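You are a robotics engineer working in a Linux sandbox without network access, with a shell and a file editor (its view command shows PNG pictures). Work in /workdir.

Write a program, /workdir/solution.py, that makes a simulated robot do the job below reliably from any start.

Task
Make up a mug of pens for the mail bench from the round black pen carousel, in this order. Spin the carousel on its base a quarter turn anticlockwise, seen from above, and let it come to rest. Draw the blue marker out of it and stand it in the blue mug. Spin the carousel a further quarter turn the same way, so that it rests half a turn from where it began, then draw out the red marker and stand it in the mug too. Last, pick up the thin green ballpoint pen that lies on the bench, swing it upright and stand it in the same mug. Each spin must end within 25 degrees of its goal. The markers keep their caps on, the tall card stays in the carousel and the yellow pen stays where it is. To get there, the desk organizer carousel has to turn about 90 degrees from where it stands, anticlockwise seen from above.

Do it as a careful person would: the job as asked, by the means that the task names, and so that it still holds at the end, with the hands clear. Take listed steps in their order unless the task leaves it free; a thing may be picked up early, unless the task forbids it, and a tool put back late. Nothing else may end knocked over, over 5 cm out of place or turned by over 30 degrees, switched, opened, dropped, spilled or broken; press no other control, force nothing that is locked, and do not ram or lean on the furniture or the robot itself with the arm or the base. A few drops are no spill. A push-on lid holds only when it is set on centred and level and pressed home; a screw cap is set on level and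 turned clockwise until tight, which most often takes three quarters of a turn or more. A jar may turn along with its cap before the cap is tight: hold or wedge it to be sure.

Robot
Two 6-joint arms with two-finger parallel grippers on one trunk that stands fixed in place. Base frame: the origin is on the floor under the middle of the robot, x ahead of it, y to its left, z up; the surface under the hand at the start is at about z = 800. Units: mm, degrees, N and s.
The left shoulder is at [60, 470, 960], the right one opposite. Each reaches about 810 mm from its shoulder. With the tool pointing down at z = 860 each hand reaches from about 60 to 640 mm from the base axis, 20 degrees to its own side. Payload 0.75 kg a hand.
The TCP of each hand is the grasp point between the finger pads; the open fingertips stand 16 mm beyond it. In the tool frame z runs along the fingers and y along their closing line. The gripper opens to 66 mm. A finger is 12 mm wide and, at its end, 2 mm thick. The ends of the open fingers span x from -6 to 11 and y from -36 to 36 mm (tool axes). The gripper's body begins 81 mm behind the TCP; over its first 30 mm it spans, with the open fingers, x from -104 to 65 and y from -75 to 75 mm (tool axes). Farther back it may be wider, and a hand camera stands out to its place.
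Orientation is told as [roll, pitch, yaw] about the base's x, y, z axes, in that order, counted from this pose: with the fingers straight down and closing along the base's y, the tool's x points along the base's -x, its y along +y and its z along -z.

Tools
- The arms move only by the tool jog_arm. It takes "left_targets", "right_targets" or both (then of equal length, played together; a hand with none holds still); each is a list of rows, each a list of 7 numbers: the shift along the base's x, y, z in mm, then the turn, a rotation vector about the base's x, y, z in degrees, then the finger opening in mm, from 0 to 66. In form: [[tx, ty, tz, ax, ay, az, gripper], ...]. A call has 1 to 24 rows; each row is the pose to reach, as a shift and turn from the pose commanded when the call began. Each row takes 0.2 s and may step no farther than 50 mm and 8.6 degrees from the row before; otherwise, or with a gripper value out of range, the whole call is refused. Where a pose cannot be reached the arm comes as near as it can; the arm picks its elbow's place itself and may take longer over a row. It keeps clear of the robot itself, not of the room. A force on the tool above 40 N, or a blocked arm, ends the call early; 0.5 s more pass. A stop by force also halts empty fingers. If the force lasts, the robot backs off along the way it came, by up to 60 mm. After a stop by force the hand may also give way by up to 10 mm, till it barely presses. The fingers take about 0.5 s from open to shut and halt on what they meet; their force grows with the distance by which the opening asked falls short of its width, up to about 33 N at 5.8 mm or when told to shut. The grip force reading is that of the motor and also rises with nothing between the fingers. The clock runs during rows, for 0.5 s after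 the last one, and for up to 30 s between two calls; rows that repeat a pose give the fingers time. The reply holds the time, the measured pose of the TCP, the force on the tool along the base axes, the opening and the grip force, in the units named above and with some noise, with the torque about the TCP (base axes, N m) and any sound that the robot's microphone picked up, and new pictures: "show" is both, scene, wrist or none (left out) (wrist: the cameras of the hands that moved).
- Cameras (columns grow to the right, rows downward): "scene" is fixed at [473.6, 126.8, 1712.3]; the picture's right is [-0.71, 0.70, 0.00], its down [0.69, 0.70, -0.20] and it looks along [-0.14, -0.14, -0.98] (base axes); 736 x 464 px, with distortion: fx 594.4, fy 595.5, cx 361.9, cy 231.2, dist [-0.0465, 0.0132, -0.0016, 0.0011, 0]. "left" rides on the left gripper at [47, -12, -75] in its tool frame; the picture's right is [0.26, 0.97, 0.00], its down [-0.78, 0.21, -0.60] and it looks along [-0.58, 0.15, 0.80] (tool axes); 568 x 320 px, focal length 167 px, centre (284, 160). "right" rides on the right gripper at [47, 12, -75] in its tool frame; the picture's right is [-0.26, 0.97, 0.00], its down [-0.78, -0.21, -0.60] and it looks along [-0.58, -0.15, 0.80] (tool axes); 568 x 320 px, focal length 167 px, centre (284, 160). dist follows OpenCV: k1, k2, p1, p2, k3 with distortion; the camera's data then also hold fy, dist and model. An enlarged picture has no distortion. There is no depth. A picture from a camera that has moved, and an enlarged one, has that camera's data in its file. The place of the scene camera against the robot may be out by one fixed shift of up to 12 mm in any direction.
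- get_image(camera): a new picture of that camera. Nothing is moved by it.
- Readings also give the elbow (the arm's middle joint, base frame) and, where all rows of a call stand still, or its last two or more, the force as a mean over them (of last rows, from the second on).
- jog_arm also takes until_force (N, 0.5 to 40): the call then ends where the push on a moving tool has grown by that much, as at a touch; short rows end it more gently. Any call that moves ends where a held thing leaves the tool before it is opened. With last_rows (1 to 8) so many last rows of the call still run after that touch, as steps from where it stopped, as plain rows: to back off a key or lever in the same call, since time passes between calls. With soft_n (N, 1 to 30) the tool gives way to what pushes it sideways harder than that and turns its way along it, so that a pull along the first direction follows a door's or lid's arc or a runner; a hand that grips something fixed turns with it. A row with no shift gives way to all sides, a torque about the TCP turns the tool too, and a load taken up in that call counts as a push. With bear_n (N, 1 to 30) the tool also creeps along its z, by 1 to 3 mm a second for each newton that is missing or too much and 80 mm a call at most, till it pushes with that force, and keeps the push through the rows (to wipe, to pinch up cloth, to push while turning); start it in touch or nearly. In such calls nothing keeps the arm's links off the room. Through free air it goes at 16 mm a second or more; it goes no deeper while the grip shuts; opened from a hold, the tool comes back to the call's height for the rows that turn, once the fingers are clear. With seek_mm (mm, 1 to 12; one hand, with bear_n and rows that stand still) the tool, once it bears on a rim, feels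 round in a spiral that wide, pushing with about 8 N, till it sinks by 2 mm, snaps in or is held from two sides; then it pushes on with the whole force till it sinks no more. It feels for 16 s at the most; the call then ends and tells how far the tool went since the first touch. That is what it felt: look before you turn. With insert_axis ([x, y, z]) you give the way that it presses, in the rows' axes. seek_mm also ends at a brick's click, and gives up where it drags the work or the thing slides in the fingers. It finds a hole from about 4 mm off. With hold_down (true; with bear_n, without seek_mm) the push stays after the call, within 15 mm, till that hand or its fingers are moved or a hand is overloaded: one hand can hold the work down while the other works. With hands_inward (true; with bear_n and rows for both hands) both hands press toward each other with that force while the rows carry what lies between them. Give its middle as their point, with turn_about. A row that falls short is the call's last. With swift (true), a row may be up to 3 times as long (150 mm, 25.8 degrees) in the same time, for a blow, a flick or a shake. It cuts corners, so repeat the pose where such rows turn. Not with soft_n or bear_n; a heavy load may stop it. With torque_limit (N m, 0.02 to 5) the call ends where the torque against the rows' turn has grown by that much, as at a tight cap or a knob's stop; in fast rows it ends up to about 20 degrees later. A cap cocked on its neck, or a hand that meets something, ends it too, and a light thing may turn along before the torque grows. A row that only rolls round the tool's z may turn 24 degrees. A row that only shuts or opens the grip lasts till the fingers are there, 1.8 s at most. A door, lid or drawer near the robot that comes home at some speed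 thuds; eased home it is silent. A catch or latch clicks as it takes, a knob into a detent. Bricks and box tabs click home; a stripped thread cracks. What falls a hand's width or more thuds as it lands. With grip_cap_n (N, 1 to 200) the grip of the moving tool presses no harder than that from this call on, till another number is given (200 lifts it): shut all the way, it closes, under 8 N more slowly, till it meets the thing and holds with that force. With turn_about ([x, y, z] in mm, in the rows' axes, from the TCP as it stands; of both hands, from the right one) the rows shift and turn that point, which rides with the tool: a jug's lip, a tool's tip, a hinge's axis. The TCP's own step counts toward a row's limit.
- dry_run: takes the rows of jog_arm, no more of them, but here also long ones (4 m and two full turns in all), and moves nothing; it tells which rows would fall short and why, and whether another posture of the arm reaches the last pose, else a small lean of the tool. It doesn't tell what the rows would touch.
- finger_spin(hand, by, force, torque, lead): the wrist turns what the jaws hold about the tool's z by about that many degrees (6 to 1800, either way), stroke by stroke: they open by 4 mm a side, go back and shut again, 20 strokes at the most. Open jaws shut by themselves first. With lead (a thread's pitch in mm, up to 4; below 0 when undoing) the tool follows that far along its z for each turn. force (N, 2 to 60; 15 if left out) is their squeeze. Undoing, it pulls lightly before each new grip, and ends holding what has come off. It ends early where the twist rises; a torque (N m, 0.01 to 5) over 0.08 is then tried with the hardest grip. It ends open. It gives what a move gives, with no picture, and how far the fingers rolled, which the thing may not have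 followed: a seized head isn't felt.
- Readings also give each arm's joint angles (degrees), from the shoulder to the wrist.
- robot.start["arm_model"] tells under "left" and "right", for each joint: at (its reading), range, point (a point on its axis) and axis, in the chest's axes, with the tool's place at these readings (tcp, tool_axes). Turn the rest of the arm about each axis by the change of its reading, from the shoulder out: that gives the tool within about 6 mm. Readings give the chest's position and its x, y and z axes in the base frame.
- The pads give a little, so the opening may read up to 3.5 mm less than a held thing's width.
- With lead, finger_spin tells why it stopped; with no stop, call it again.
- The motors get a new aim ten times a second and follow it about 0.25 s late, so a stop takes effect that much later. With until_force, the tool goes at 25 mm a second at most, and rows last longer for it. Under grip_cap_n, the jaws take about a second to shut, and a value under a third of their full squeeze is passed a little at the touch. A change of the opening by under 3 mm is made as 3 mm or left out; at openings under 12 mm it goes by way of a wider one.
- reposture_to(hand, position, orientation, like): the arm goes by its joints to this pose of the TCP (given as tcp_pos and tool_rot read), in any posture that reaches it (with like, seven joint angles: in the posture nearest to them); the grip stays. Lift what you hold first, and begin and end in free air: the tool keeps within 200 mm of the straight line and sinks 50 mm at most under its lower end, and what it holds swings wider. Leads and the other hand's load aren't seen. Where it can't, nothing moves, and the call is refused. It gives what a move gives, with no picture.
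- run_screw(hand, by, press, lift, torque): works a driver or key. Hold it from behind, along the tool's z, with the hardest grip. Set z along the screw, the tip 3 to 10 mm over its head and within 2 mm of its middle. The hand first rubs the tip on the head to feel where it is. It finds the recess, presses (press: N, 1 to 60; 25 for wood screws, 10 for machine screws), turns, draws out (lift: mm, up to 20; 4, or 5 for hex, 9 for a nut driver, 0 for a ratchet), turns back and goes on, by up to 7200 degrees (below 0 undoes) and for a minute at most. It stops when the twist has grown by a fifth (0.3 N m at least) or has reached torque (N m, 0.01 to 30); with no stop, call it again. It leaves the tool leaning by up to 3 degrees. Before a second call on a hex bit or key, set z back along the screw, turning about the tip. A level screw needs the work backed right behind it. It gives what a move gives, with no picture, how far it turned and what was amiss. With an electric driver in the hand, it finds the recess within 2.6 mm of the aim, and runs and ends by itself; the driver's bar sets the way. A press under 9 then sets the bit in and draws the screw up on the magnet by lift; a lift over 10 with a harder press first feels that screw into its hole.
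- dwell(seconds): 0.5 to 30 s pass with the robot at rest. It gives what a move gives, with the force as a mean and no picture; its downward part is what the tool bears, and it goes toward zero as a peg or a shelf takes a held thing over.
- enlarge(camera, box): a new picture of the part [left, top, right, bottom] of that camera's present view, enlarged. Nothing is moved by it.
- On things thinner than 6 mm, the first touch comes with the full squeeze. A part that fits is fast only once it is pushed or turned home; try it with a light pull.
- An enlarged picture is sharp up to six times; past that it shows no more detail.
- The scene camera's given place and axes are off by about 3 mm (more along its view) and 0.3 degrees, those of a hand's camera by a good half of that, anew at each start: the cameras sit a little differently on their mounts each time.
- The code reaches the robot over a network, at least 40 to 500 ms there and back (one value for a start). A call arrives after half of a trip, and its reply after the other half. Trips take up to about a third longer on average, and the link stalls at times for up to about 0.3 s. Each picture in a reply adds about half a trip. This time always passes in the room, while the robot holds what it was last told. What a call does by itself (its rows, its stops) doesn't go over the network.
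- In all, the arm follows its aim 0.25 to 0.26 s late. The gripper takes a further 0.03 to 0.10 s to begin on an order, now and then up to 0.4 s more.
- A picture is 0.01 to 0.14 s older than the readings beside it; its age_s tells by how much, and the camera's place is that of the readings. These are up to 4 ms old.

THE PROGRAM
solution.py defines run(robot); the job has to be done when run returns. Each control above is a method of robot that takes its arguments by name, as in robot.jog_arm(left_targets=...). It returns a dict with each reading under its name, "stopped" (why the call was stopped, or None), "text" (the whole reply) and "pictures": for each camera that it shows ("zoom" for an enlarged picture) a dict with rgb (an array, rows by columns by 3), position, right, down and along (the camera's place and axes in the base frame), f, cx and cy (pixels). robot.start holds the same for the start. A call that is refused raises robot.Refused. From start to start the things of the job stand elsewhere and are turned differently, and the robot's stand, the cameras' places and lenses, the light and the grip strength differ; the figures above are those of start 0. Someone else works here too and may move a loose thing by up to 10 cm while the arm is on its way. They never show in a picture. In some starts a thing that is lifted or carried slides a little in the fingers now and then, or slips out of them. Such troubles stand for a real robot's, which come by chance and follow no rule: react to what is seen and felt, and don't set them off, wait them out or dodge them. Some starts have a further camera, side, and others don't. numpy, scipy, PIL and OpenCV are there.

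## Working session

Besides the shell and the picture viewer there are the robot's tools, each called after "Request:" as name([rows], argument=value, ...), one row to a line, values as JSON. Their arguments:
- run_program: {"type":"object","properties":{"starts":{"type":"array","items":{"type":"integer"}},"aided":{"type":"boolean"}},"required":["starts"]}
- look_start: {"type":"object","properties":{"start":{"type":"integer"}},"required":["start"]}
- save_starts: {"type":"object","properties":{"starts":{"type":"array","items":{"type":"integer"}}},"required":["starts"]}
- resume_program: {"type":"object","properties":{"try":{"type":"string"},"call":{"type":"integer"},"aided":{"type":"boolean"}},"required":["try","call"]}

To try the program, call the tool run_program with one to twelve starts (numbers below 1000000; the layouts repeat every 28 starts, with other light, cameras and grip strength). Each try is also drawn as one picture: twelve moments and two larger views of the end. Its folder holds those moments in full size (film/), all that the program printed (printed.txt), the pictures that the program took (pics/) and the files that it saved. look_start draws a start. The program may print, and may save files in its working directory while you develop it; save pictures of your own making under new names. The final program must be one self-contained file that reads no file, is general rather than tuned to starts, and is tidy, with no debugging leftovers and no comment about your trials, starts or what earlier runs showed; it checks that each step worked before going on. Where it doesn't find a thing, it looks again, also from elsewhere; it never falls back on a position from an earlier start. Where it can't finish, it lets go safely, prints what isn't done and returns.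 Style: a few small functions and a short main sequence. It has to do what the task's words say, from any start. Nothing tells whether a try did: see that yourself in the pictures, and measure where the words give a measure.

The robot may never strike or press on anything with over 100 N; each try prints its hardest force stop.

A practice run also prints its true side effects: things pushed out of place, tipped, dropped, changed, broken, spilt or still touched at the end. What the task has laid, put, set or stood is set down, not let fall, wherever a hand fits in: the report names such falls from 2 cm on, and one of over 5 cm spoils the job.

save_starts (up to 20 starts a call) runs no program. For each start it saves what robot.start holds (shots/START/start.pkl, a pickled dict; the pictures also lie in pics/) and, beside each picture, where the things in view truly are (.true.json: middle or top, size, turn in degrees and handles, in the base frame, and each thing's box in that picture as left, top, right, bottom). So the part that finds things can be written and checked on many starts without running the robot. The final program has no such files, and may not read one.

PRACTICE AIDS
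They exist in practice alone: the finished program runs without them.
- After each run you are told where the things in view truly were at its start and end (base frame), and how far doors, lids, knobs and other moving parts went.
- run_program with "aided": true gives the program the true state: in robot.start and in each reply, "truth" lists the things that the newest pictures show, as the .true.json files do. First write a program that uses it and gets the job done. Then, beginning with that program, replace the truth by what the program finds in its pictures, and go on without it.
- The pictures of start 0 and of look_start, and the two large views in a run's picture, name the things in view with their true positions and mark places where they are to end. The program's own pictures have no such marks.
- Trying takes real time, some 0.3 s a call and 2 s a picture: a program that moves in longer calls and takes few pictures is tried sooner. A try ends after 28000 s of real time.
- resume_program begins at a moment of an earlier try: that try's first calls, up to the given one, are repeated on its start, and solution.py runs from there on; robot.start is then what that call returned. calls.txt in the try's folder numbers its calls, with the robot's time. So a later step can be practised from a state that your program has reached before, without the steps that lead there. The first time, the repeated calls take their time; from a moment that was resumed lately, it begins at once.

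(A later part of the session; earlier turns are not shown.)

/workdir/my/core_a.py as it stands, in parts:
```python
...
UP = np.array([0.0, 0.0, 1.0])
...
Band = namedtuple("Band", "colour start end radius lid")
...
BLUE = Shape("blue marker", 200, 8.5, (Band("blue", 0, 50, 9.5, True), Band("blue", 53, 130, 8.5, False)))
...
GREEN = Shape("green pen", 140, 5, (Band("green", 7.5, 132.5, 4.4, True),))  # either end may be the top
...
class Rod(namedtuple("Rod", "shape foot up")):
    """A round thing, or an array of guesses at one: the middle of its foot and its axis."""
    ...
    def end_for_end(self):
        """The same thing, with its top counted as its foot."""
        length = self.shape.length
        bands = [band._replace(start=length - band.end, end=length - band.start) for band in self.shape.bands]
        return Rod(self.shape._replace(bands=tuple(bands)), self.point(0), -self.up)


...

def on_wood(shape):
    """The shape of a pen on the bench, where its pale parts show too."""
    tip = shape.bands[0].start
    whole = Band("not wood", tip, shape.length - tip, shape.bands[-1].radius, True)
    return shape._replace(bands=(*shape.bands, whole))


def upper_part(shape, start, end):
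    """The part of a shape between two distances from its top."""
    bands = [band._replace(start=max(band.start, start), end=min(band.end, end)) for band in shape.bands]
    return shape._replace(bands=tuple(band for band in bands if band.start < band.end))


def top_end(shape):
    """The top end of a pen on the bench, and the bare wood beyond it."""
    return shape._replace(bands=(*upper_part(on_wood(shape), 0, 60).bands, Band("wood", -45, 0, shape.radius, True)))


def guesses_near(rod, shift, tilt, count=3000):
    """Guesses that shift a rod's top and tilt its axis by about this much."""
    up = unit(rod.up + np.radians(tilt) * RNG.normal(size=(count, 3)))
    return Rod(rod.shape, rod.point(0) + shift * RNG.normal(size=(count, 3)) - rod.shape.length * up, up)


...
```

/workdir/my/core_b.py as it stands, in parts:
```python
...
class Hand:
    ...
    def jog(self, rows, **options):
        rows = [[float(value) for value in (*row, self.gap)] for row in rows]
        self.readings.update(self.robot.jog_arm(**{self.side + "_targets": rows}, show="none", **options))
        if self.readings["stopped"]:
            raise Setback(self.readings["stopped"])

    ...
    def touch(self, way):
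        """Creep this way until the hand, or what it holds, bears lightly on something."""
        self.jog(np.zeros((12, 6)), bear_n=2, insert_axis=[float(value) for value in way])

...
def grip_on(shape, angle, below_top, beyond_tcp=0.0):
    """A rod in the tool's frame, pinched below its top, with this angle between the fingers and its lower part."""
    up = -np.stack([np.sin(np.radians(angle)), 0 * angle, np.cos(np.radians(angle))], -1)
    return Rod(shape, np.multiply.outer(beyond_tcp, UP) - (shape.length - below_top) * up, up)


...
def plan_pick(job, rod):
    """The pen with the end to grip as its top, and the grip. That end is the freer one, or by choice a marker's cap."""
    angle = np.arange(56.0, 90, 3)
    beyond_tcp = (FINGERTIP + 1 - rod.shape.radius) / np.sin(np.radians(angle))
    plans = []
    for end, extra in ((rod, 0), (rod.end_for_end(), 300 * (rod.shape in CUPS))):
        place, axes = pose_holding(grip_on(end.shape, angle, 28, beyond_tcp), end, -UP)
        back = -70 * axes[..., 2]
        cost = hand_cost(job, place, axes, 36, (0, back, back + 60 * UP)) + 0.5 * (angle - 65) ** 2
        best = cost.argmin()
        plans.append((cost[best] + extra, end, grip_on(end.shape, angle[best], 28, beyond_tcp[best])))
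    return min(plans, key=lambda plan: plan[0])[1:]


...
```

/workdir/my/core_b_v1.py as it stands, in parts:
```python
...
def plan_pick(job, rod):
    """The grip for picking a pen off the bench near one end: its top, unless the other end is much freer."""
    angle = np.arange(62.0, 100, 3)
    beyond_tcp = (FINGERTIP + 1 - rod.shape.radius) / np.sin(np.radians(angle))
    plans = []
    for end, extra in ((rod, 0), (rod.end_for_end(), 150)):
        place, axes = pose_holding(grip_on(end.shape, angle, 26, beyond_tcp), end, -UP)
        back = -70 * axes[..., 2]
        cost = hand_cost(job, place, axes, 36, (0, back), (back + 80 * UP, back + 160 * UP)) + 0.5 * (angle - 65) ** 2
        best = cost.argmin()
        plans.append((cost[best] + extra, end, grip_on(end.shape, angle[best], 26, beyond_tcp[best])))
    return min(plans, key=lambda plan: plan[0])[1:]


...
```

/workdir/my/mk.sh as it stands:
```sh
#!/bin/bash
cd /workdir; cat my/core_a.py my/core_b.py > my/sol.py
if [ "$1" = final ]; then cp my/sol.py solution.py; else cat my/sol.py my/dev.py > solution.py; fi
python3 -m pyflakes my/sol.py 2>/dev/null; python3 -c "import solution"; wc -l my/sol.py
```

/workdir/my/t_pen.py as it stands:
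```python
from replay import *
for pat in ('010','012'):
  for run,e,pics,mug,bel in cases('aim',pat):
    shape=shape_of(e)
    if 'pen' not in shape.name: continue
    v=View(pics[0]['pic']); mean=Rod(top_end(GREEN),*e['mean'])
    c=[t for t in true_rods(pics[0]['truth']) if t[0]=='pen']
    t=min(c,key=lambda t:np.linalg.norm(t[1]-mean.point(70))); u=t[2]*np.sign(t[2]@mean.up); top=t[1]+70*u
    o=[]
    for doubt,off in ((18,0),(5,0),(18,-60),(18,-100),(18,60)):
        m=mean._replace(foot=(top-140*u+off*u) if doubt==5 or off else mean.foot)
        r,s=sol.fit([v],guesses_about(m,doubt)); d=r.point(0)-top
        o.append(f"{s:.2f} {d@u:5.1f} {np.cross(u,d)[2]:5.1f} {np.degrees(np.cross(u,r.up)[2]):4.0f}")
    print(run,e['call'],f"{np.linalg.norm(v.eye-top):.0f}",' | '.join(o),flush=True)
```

```bash
cd /workdir && python3 - <<'EOF'
a=open('my/core_a.py').read()
a=a.replace('''    return shape._replace(bands=(*upper_part(on_wood(shape), 0, 60).bands, Band("wood", -45, 0, shape.radius, True)))
''','''    beyond = shape.bands[0]._replace(colour="wood", start=-40, end=shape.bands[0].start)
    return shape._replace(bands=(*upper_part(on_wood(shape), 0, 60).bands, beyond))
''')
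open('my/core_a.py','w').write(a)
EOF
my/mk.sh; python3 my/ov.py 010_start10 2 192 194; cp /tmp/ov.png /tmp/ov1.png; cd my; OMP_NUM_THREADS=1 python3 t_pen.py
```

```text
886 my/sol.py
010_start1 161 164 0.61   8.3  -0.2    0 | 0.61   8.2  -0.2   -0 | 0.61   8.2  -0.2   -0 | 0.45 -52.1  -1.2   -2 | 0.61   8.2  -0.2   -0
010_start1 164 124 0.62   8.4  -0.6   -0 | 0.62   8.4  -0.5   -0 | 0.62   8.4  -0.5   -0 | 0.46 -42.0  -1.4   -1 | 0.62   8.4  -0.6   -0
010_start10 192 165 0.48 -12.6  -8.0   -1 | 0.47 -10.3  -8.0   -1 | 0.48 -12.6  -8.0   -1 | 0.45 -32.4  -7.5   -2 | 0.48 -12.5  -8.0   -2
010_start10 194 125 0.48 -10.1  -7.0   -2 | 0.48 -10.1  -7.1   -2 | 0.48 -15.4  -6.8   -1 | 0.48 -15.4  -6.8   -1 | 0.47  -7.4  -7.1   -2
010_start12 170 167 0.52  -4.1   3.7   -4 | 0.52  -4.0   3.7   -4 | 0.52  -5.1   3.8   -4 | 0.44 -59.0   8.3   -2 | 0.52  -4.0   3.7   -4
010_start12 173 126 0.53  -3.7   2.2   -4 | 0.53  -3.7   2.2   -4 | 0.53  -3.8   2.2   -4 | 0.44 -53.8   4.5   -5 | 0.53  -3.7   2.1   -4
010_start13 155 165 0.58   7.8   4.2    2 | 0.58   7.8   4.2    2 | 0.58   7.7   4.2    2 | 0.35 -48.4   1.2   -0 | 0.58   7.8   4.2    2
010_start13 158 122 0.58   4.8   4.1    1 | 0.58   4.8   4.0    1 | 0.58   4.8   4.1    2 | 0.35 -36.4   1.7   -0 | 0.58   4.8   4.1    1
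010_start3 181 168 0.62  13.7  -4.0   -1 | 0.61  13.7  -4.0   -1 | 0.61  13.7  -4.0   -1 | 0.42 -41.8  -2.3    1 | 0.61  13.7  -4.0   -1
010_start3 184 126 0.60  12.8  -3.9   -0 | 0.60  12.8  -3.9   -1 | 0.60  12.8  -3.9   -1 | 0.10 -88.1   5.2   -0 | 0.60  12.8  -3.9   -0
010_start5 150 163 0.59   9.5 -13.0    1 | 0.59   9.5 -13.0    1 | 0.59   9.5 -13.0    1 | 0.38 -42.1 -13.3    3 | 0.59   9.5 -13.0    1
010_start5 153 128 0.54   6.8 -10.2    2 | 0.54   6.6 -10.3    2 | 0.54   6.5 -10.2    2 | 0.35 -36.6 -13.5    1 | 0.54   6.9 -10.4    2
010_start6 165 165 0.60  16.9  -0.7   -2 | 0.60  16.8  -0.7   -1 | 0.60  16.8  -0.7   -1 | 0.44 -43.6  -0.2   -3 | 0.60  16.9  -0.7   -2
010_start6 167 124 0.60  15.8  -2.8   -2 | 0.60  15.8  -2.8   -2 | 0.60  15.8  -2.8   -2 | 0.37 -35.2  -0.2   -0 | 0.60  15.8  -2.8   -2
010_start7 194 165 0.60  13.0  -9.4    6 | 0.60  13.0  -9.4    6 | 0.60  13.0  -9.4    6 | 0.39 -36.0 -15.8    4 | 0.60  13.0  -9.4    6
010_start7 196 125 0.59   9.4  -8.2    7 | 0.05   0.9  17.7    8 | 0.59   9.4  -8.2    7 | 0.39 -32.2 -14.3    5 | 0.59   9.4  -8.2    7
010_start7 243 227 0.15   2.0  -0.0   -0 | 0.00 -140.0  -0.0   -0 | 0.00 -200.0  -0.0   -0 | 0.00 -240.0  -0.0   -0 | 0.03 -80.0  -0.0   -0
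010_start8 153 165 0.61   5.2  -1.1    2 | 0.61   5.2  -1.1    2 | 0.61   5.2  -1.0    2 | 0.43 -30.3  -3.6    1 | 0.61   5.3  -1.0    2
010_start8 158 119 0.62   8.6  -2.4    3 | 0.62   8.5  -2.4    3 | 0.62   8.6  -2.3    3 | 0.44 -19.9  -4.5    2 | 0.62   8.6  -2.4    3
010_start9 198 166 0.54  17.5 -11.4    1 | 0.54  17.3 -11.5    1 | 0.54  17.5 -11.4    1 | 0.41 -25.0 -13.5   -1 | 0.54  17.5 -11.4    1
010_start9 203 127 0.52  14.2 -10.7    2 | 0.52  14.1 -10.7    2 | 0.52  14.1 -10.7    2 | 0.10 -85.8  -6.2    2 | 0.52  14.2 -10.7    2
012_start3 182 166 0.62  13.7  -3.4   -1 | 0.62  13.7  -3.4   -1 | 0.62  13.7  -3.4   -1 | 0.43 -30.7  -4.3   -2 | 0.62  13.8  -3.4   -1
012_start3 184 166 0.62  13.8  -3.1   -1 | 0.62  13.8  -3.1   -1 | 0.62  13.8  -3.2   -1 | 0.10 -68.1   5.9   -0 | 0.62  13.8  -3.1   -1
012_start3 186 167 0.60  14.7  -1.6   -1 | 0.60  14.0  -1.3   -1 | 0.60  14.1  -1.3   -1 | 0.10 -44.5   7.6   -0 | 0.60  14.7  -1.6   -1
012_start3 212 160 0.61  14.0  -3.8   -1 | 0.61  13.9  -3.9   -1 | 0.61  14.0  -3.9   -1 | 0.43 -36.1  -2.2    1 | 0.61  14.0  -3.9   -1
012_start3 215 126 0.62  12.5  -3.7   -0 | 0.62  12.5  -3.7   -0 | 0.62  12.5  -3.7   -0 | 0.09 -70.2   5.3   -0 | 0.62  12.5  -3.7   -0
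012_start8 170 160 0.61   5.8  -0.7    2 | 0.61   5.9  -0.7    2 | 0.61   5.9  -0.7    2 | 0.61   5.8  -0.7    2 | 0.61   5.9  -0.7    2
012_start8 173 168 0.60   4.0  -1.3    2 | 0.60   4.0  -1.3    2 | 0.60   4.0  -1.3    2 | 0.11 -81.9   3.6    2 | 0.60   4.0  -1.3    2
012_start8 177 127 0.61   6.7  -3.1    3 | 0.61   6.7  -3.1    3 | 0.61   6.7  -3.1    3 | 0.61   6.6  -3.2    3 | 0.61   6.7  -3.1    3
012_start8 199 167 0.61   5.7  -0.0    2 | 0.61   5.7  -0.0    2 | 0.61   5.7  -0.0    2 | 0.44 -39.9  -3.1    1 | 0.61   5.8  -0.0    2
012_start8 201 125 0.61   8.1  -2.1    3 | 0.61   8.1  -2.1    3 | 0.61   8.0  -2.1    3 | 0.11 -83.8   1.9    3 | 0.61   8.1  -2.1    3
```

View /tmp/ov1.png

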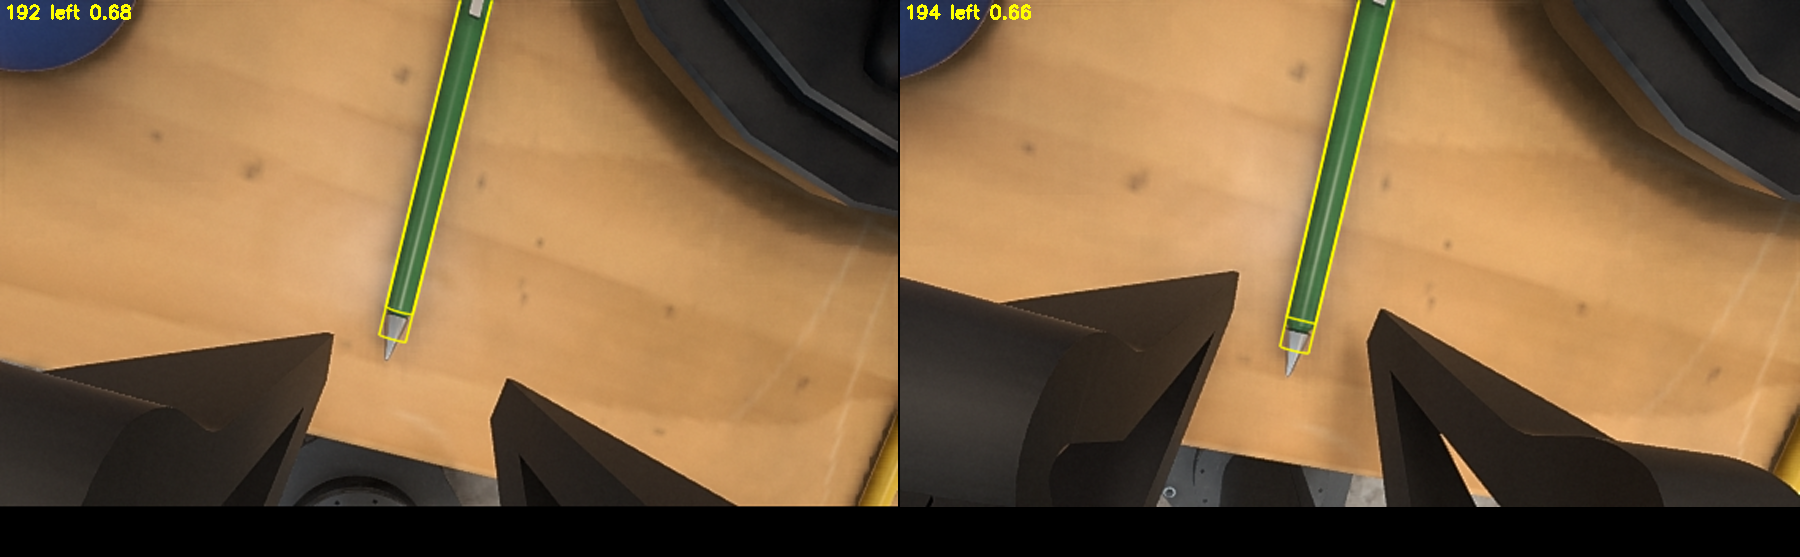

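```bash
cd /workdir && for r in 012_start3 012_start8; do grep -A6 "jog left f=[0-9]* \[\] \[" runs/$r/printed.txt | grep -v "mug \["; done; grep -n "bear_n" my/core_b_v1.py; tail -30 runs/012_start3/calls.txt | cut -c1-250 | head -20
```

```text
  [71] jog left f=7 [] [-0.1 -0.2 -6.9]
  [71] t=131.8 >let_go 
        marker [385.8 246.  818.3] [30.9  0.  95.1] 
        marker [621.  -3. 826.] [  0.   0. 100.] 
        pen [315.  90. 805.] [ 78.   0. 800.]
  [73] t=136.5 <let_go 
--
  [148] jog left f=7 [] [ 0.4 -0.2 -6.4]
  [148] t=277.2 >let_go 
        marker [392.8 231.  818.1] [21.8  2.3 97.6] 
        marker [376.7 255.  810.6] [51.4  2.3 85.7] 
        pen [315.  90. 805.] [ 78.   0. 800.]
  [150] t=282.6 <let_go 
--
  [217] jog left f=12 [] [  1.2  -3.2 -14. ]
  [217] t=406.9 >grasp
       gap 8.3 tcp [295.1, 11.1, 815.2] J [66.4, 51.7, 0.0, 56.1, -9.2, 85.0, -34.5]
  [218] t=409.1 <grasp 
        marker [380.2 239.  811.6] [47.5  2.3 88. ] 
        marker [375. 255. 811.] [52.3  3.4 85.2] 
--
  [235] jog left f=7 [] [ -0.3   0.4 -13.6]
  [235] t=449.6 >let_go 
        marker [390.6 258.  810.1] [39.1  3.4 92. ] 
        marker [383.7 235.  810.4] [44.6  5.7 89.3] 
        pen [379. 248. 877.] [ 28.  91. 807.]
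  [237] t=454.3 <let_go 
  [64] jog left f=6 [] [ 0.4  0.5 -6.1]
  [64] t=97.5 >let_go 
        marker [408.7 251.  816. ] [29.9  0.  95.4] 
        marker [621.  -3. 826.] [  0.   0. 100.] 
        pen [296.  22. 805.] [-92.   0. 800.]
  [66] t=101.2 <let_go 
--
  [142] jog left f=7 [] [ 0.4  0.  -3. ]
  [142] t=214.3 >let_go 
        marker [412.9 235.  818.3] [17.2  0.  98.5] 
        marker [395.6 257.  811.3] [52.8 -2.3 84.9] 
        pen [296.  22. 805.] [-92.   0. 800.]
  [144] t=217.9 <let_go 
--
  [179] jog left f=12 [] [ 0.7 -1.8 -8. ]
  [179] t=270.3 >grasp
  [180] t=272.1 >let_go 
        marker [404.3 241.9 810.6] [45.1  5.8 89.1] 
        marker [395.6 259.  811.4] [52.7  5.7 84.8] 
        pen [296.  22. 805.] [-92.   0. 800.]
--
  [204] jog left f=9 [] [ 1.8 -2.5 -7.6]
  [204] t=311.6 >grasp
       gap 8.4 tcp [300.5, 80.3, 819.7] J [51.8, 23.4, 0.0, 111.6, 33.5, 28.1, 115.6]
  [205] t=313.5 <grasp 
        marker [404.3 241.9 810.6] [45.1  5.8 89.1] 
        marker [395.6 259.  811.4] [52.7  5.7 84.8] 
--
  [223] jog left f=9 [] [ 0.8 -0.8 -9.7]
  [223] t=348.5 >let_go 
        marker [407.8 242.  810.6] [40.   6.9 91.4] 
        marker [393.8 262.  811.6] [51.4  4.6 85.7] 
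        pen [410. 248. 877.] [177.  78. 807.]
  [225] t=352.3 <let_go 
434:    job.left.jog(np.zeros((12, 6)), bear_n=3)
223 425.6 s enlarge
224 428.4 s jog_arm
225 428.9 s enlarge
226 431.8 s jog_arm
227 433.2 s jog_arm
228 435.7 s jog_arm
229 436.3 s enlarge
230 439.2 s jog_arm
231 439.6 s enlarge
232 442.4 s jog_arm
233 444.1 s jog_arm
234 446.2 s jog_arm
235 449.6 s jog_arm
236 452.1 s jog_arm
237 454.3 s jog_arm
238 456.6 s jog_arm
239 460.0 s jog_arm
240 462.5 s jog_arm
241 464.2 s jog_arm
242 464.6 s enlarge
```

```bash
cd /workdir && cat > solution.py <<'EOF'
import numpy as np
def run(robot):
    last=np.array(robot.start['left_tcp_pos'])
    def go(tag,rows,**k):
        nonlocal last
        r=robot.jog_arm(left_targets=rows,show='none',**k); p=np.array(r['left_tcp_pos'])
        tr=robot.enlarge(camera='scene',box=[0,0,700,440])['truth']
        print(tag,r['time_s'],np.round(p-last,1),r['left_force'],r['left_tool_rot'],r['stopped'],[(t['centre'],t['tilt']) for t in tr if t['name']=='marker pen' and t['centre'][1]>150],[l for l in r['text'].split('\n') if not l.startswith(('left_','right_','chest','time_s','left joints','right joints','head','stops so'))]); last=p
    z=[0,0,0,0,0,0,0]
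    for n,b in ((12,2),(12,3),(12,4),(24,3),(12,6)):
        go(f'touch {n} {b}',[z]*n,bear_n=b,insert_axis=[0,0,-1])
        go('up',[[0,0,10,0,0,0,0],[0,0,20,0,0,0,0],[0,0,30,0,0,0,0],[0,0,40,0,0,0,0],[0,0,50,0,0,0,0],[0,0,50,0,0,0,0]])
        d=float(robot.start['left_tcp_pos'][2]+15-last[2])
        go('down',[[0,0,d/2,0,0,0,0],[0,0,d,0,0,0,0],[0,0,d,0,0,0,0]])
EOF
```

```text
(no output)
```

Request:
resume_program(try="012_start3", call=70, aided=true)

```text
start 3: the program ran to its end; ended at 176 s after 30 calls; force stops 0; side effects: marker pen/cap is still touched; marker pen was dragged, not carried; picture: runs/013_start3/film.png
truly, at the start (base frame, mm): desk organizer carousel middle [558.0, -31.0, 900.0], turned to 0.0 degrees (shut 0.0, open 360.0); marker pen middle [590.0, 60.0, 914.0], turned 180.0 degrees; mug top [402.0, 252.0, 807.0], turned -55.0 degrees; marker pen middle [560.0, -120.0, 914.0], turned 180.0 degrees; ballpoint pen middle [315.0, 90.0, 805.0], turned 78.0 degrees; rate chart middle [499.0, -30.0, 999.0], turned 90.0 degrees; ballpoint pen middle [297.0, -105.0, 805.0], turned -180.0 degrees; marker cap middle [560.0, -120.0, 1001.0], turned 180.0 degrees; mug middle [412.0, 237.0, 847.0], turned -55.0 degrees; desk organizer middle [530.0, -30.0, 810.0], turned 90.0 degrees; marker cap middle [590.0, 60.0, 1001.0], turned 180.0 degrees; parcel middle [600.0, -290.0, 830.0], turned -94.0 degrees; mail bench middle drawer middle [441.0, 0.0, 675.0], slid to 0.0 (shut 0.0, open 357.0); clipped report middle [590.0, 310.0, 801.0], turned -180.0 degrees; envelope middle [370.0, -500.0, 801.0], turned 90.0 degrees
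truly, at the end (base frame, mm): desk organizer carousel middle [532.0, -2.0, 900.0], turned to 88.3 degrees (shut 0.0, open 360.0); marker pen middle [412.0, 244.0, 934.0], turned -18.0 degrees; mug top [402.0, 252.0, 807.0], turned -55.0 degrees; marker pen middle [621.0, -3.0, 914.0], turned -92.0 degrees; ballpoint pen middle [315.0, 90.0, 805.0], turned 78.0 degrees; marker cap middle [440.0, 244.0, 1017.0], turned -18.0 degrees; mug middle [412.0, 237.0, 847.0], turned -55.0 degrees; ballpoint pen middle [297.0, -105.0, 805.0], turned -180.0 degrees; clipped report middle [590.0, 310.0, 801.0], turned -180.0 degrees; rate chart middle [529.0, -61.0, 999.0], turned 178.0 degrees; marker cap middle [621.0, -3.0, 1001.0], turned -92.0 degrees; desk organizer middle [530.0, -30.0, 810.0], turned 90.0 degrees; clipped report middle [590.0, 540.0, 801.0], turned 178.0 degrees; mail bench middle drawer middle [441.0, 0.0, 675.0], slid to 0.0 (shut 0.0, open 357.0); envelope middle [370.0, 600.0, 801.0], turned 90.0 degrees
truly, parts that move: desk organizer carousel turns from 0 (shut) to 360 (open) degrees: 0 at the start, 0 to 88.3 on the way, 88.3 at the end; mail bench middle drawer slides from 0 (shut) to 357 (open) mm: 0 at the start, 0 to 0 on the way, 0 at the end
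touch 12 2 131.8 [-0.2 -0.9 -6.7] [1.3, -1.9, 7.2] [-1.9, -42.3, 3.0] None [([413.0, 246.0, 902.0], 18)] []
up 134.6 [-0.8  0.  30. ] [1.2, 0.3, -9.5] [0.3, -40.7, 1.4] None [([409.0, 248.0, 933.0], 20)] []
down 136.8 [ 1.5 -1.1  0.9] [8.6, -9.3, 2.6] [-0.5, -41.3, 2.0] None [([411.0, 246.0, 933.0], 19)] []
touch 12 3 140.8 [ -1.3   0.9 -17.5] [2.5, -1.8, 6.6] [-2.0, -42.4, 3.3] None [([413.0, 245.0, 915.0], 18)] []
up 143.6 [-0.5  0.  30.5] [0.5, 1.2, -9.6] [0.2, -40.9, 1.8] None [([409.0, 247.0, 946.0], 20)] []
down 145.8 [ 1.  -1.1 -7.3] [4.0, -6.0, 5.7] [-1.3, -41.9, 2.7] None [([412.0, 245.0, 938.0], 18)] []
touch 12 4 149.9 [ -0.9   1.1 -31.9] [1.4, -0.9, 7.5] [-2.0, -42.4, 3.3] None [([412.0, 245.0, 906.0], 18)] []
up 152.6 [-0.8 -0.2 30.9] [0.6, 1.0, -8.7] [0.1, -40.9, 1.6] None [([408.0, 247.0, 938.0], 20)] []
down 154.8 [ 1.  -1.2 -2.8] [6.9, -8.5, 3.6] [-1.0, -41.6, 2.4] None [([411.0, 245.0, 934.0], 19)] []
touch 24 3 161.2 [ -0.3   1.  -33. ] [-0.2, -2.2, 6.4] [-2.1, -42.4, 3.2] None [([412.0, 244.0, 902.0], 18)] []
up 164.0 [-0.5  0.6 31.1] [1.2, 0.8, -9.6] [0.2, -40.9, 1.7] None [([408.0, 248.0, 933.0], 20)] []
down 166.3 [ 1.7 -1.8  0.3] [7.9, -7.4, 3.9] [-1.0, -41.6, 2.5] None [([412.0, 244.0, 933.0], 19)] []
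touch 12 6 170.2 [ -1.2   1.5 -29. ] [0.5, -1.9, 6.3] [-2.0, -42.5, 3.1] None [([412.0, 245.0, 904.0], 18)] []
up 173.1 [-0.1 -0.3 29.9] [0.3, 0.4, -9.6] [0.2, -40.9, 1.7] None [([409.0, 247.0, 934.0], 20)] []
down 175.3 [ 1.6 -1.3  0.3] [8.6, -7.3, 3.8] [-0.9, -41.6, 2.5] None [([412.0, 244.0, 934.0], 19)] []
```

```bash
cd /workdir && python3 - <<'EOF'
a=open('my/core_a.py').read(); b=open('my/core_b.py').read()
old=a[a.index('def on_wood(shape):'):a.index('def upper_part(')]
a=a.replace(old,'''def on_wood(shape):
    """The shape of a pen on the bench, where its pale parts show too."""
    tip = min(min(band.start, shape.length - band.end) for band in shape.bands)
    whole = Band("not wood", tip, shape.length - tip, shape.bands[-1].radius, True)
    return shape._replace(bands=(*shape.bands, whole))


''')
old=a[a.index('def top_end(shape):'):a.index('def guesses_near(')]
a=a.replace(old,'''def top_end(shape):
    """The top end of a pen on the bench, and the bare wood beyond it."""
    bands = upper_part(on_wood(shape), 0, 60).bands
    return shape._replace(bands=(*bands, bands[-1]._replace(colour="wood", start=-40, end=bands[-1].start)))


''')
b=b.replace("self.jog(np.zeros((12, 6)), bear_n=2,","self.jog(np.zeros((24, 6)), bear_n=3,")
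b=b.replace("grip_on(end.shape, angle, 28, beyond_tcp)","grip_on(end.shape, angle, 26, beyond_tcp)").replace("grip_on(end.shape, angle[best], 28,","grip_on(end.shape, angle[best], 26,")
open('my/core_a.py','w').write(a); open('my/core_b.py','w').write(b)
EOF
my/mk.sh; cd my; python3 -c "
from sol import *
for s in (GREEN,BLUE,Rod(BLUE,UP,UP).end_for_end().shape): print(top_end(s))"
```

```text
886 my/sol.py
Shape(name='green pen', length=140, radius=5, bands=(Band(colour='green', start=7.5, end=60, radius=4.4, lid=True), Band(colour='not wood', start=7.5, end=60, radius=4.4, lid=True), Band(colour='wood', start=-40, end=7.5, radius=4.4, lid=True)), taper=0)
Shape(name='blue marker', length=200, radius=8.5, bands=(Band(colour='blue', start=0, end=50, radius=9.5, lid=True), Band(colour='blue', start=53, end=60, radius=8.5, lid=False), Band(colour='not wood', start=0, end=60, radius=8.5, lid=True), Band(colour='wood', start=-40, end=0, radius=8.5, lid=True)), taper=0)
Shape(name='blue marker', length=200, radius=8.5, bands=(Band(colour='not wood', start=0, end=60, radius=8.5, lid=True), Band(colour='wood', start=-40, end=0, radius=8.5, lid=True)), taper=0)
```

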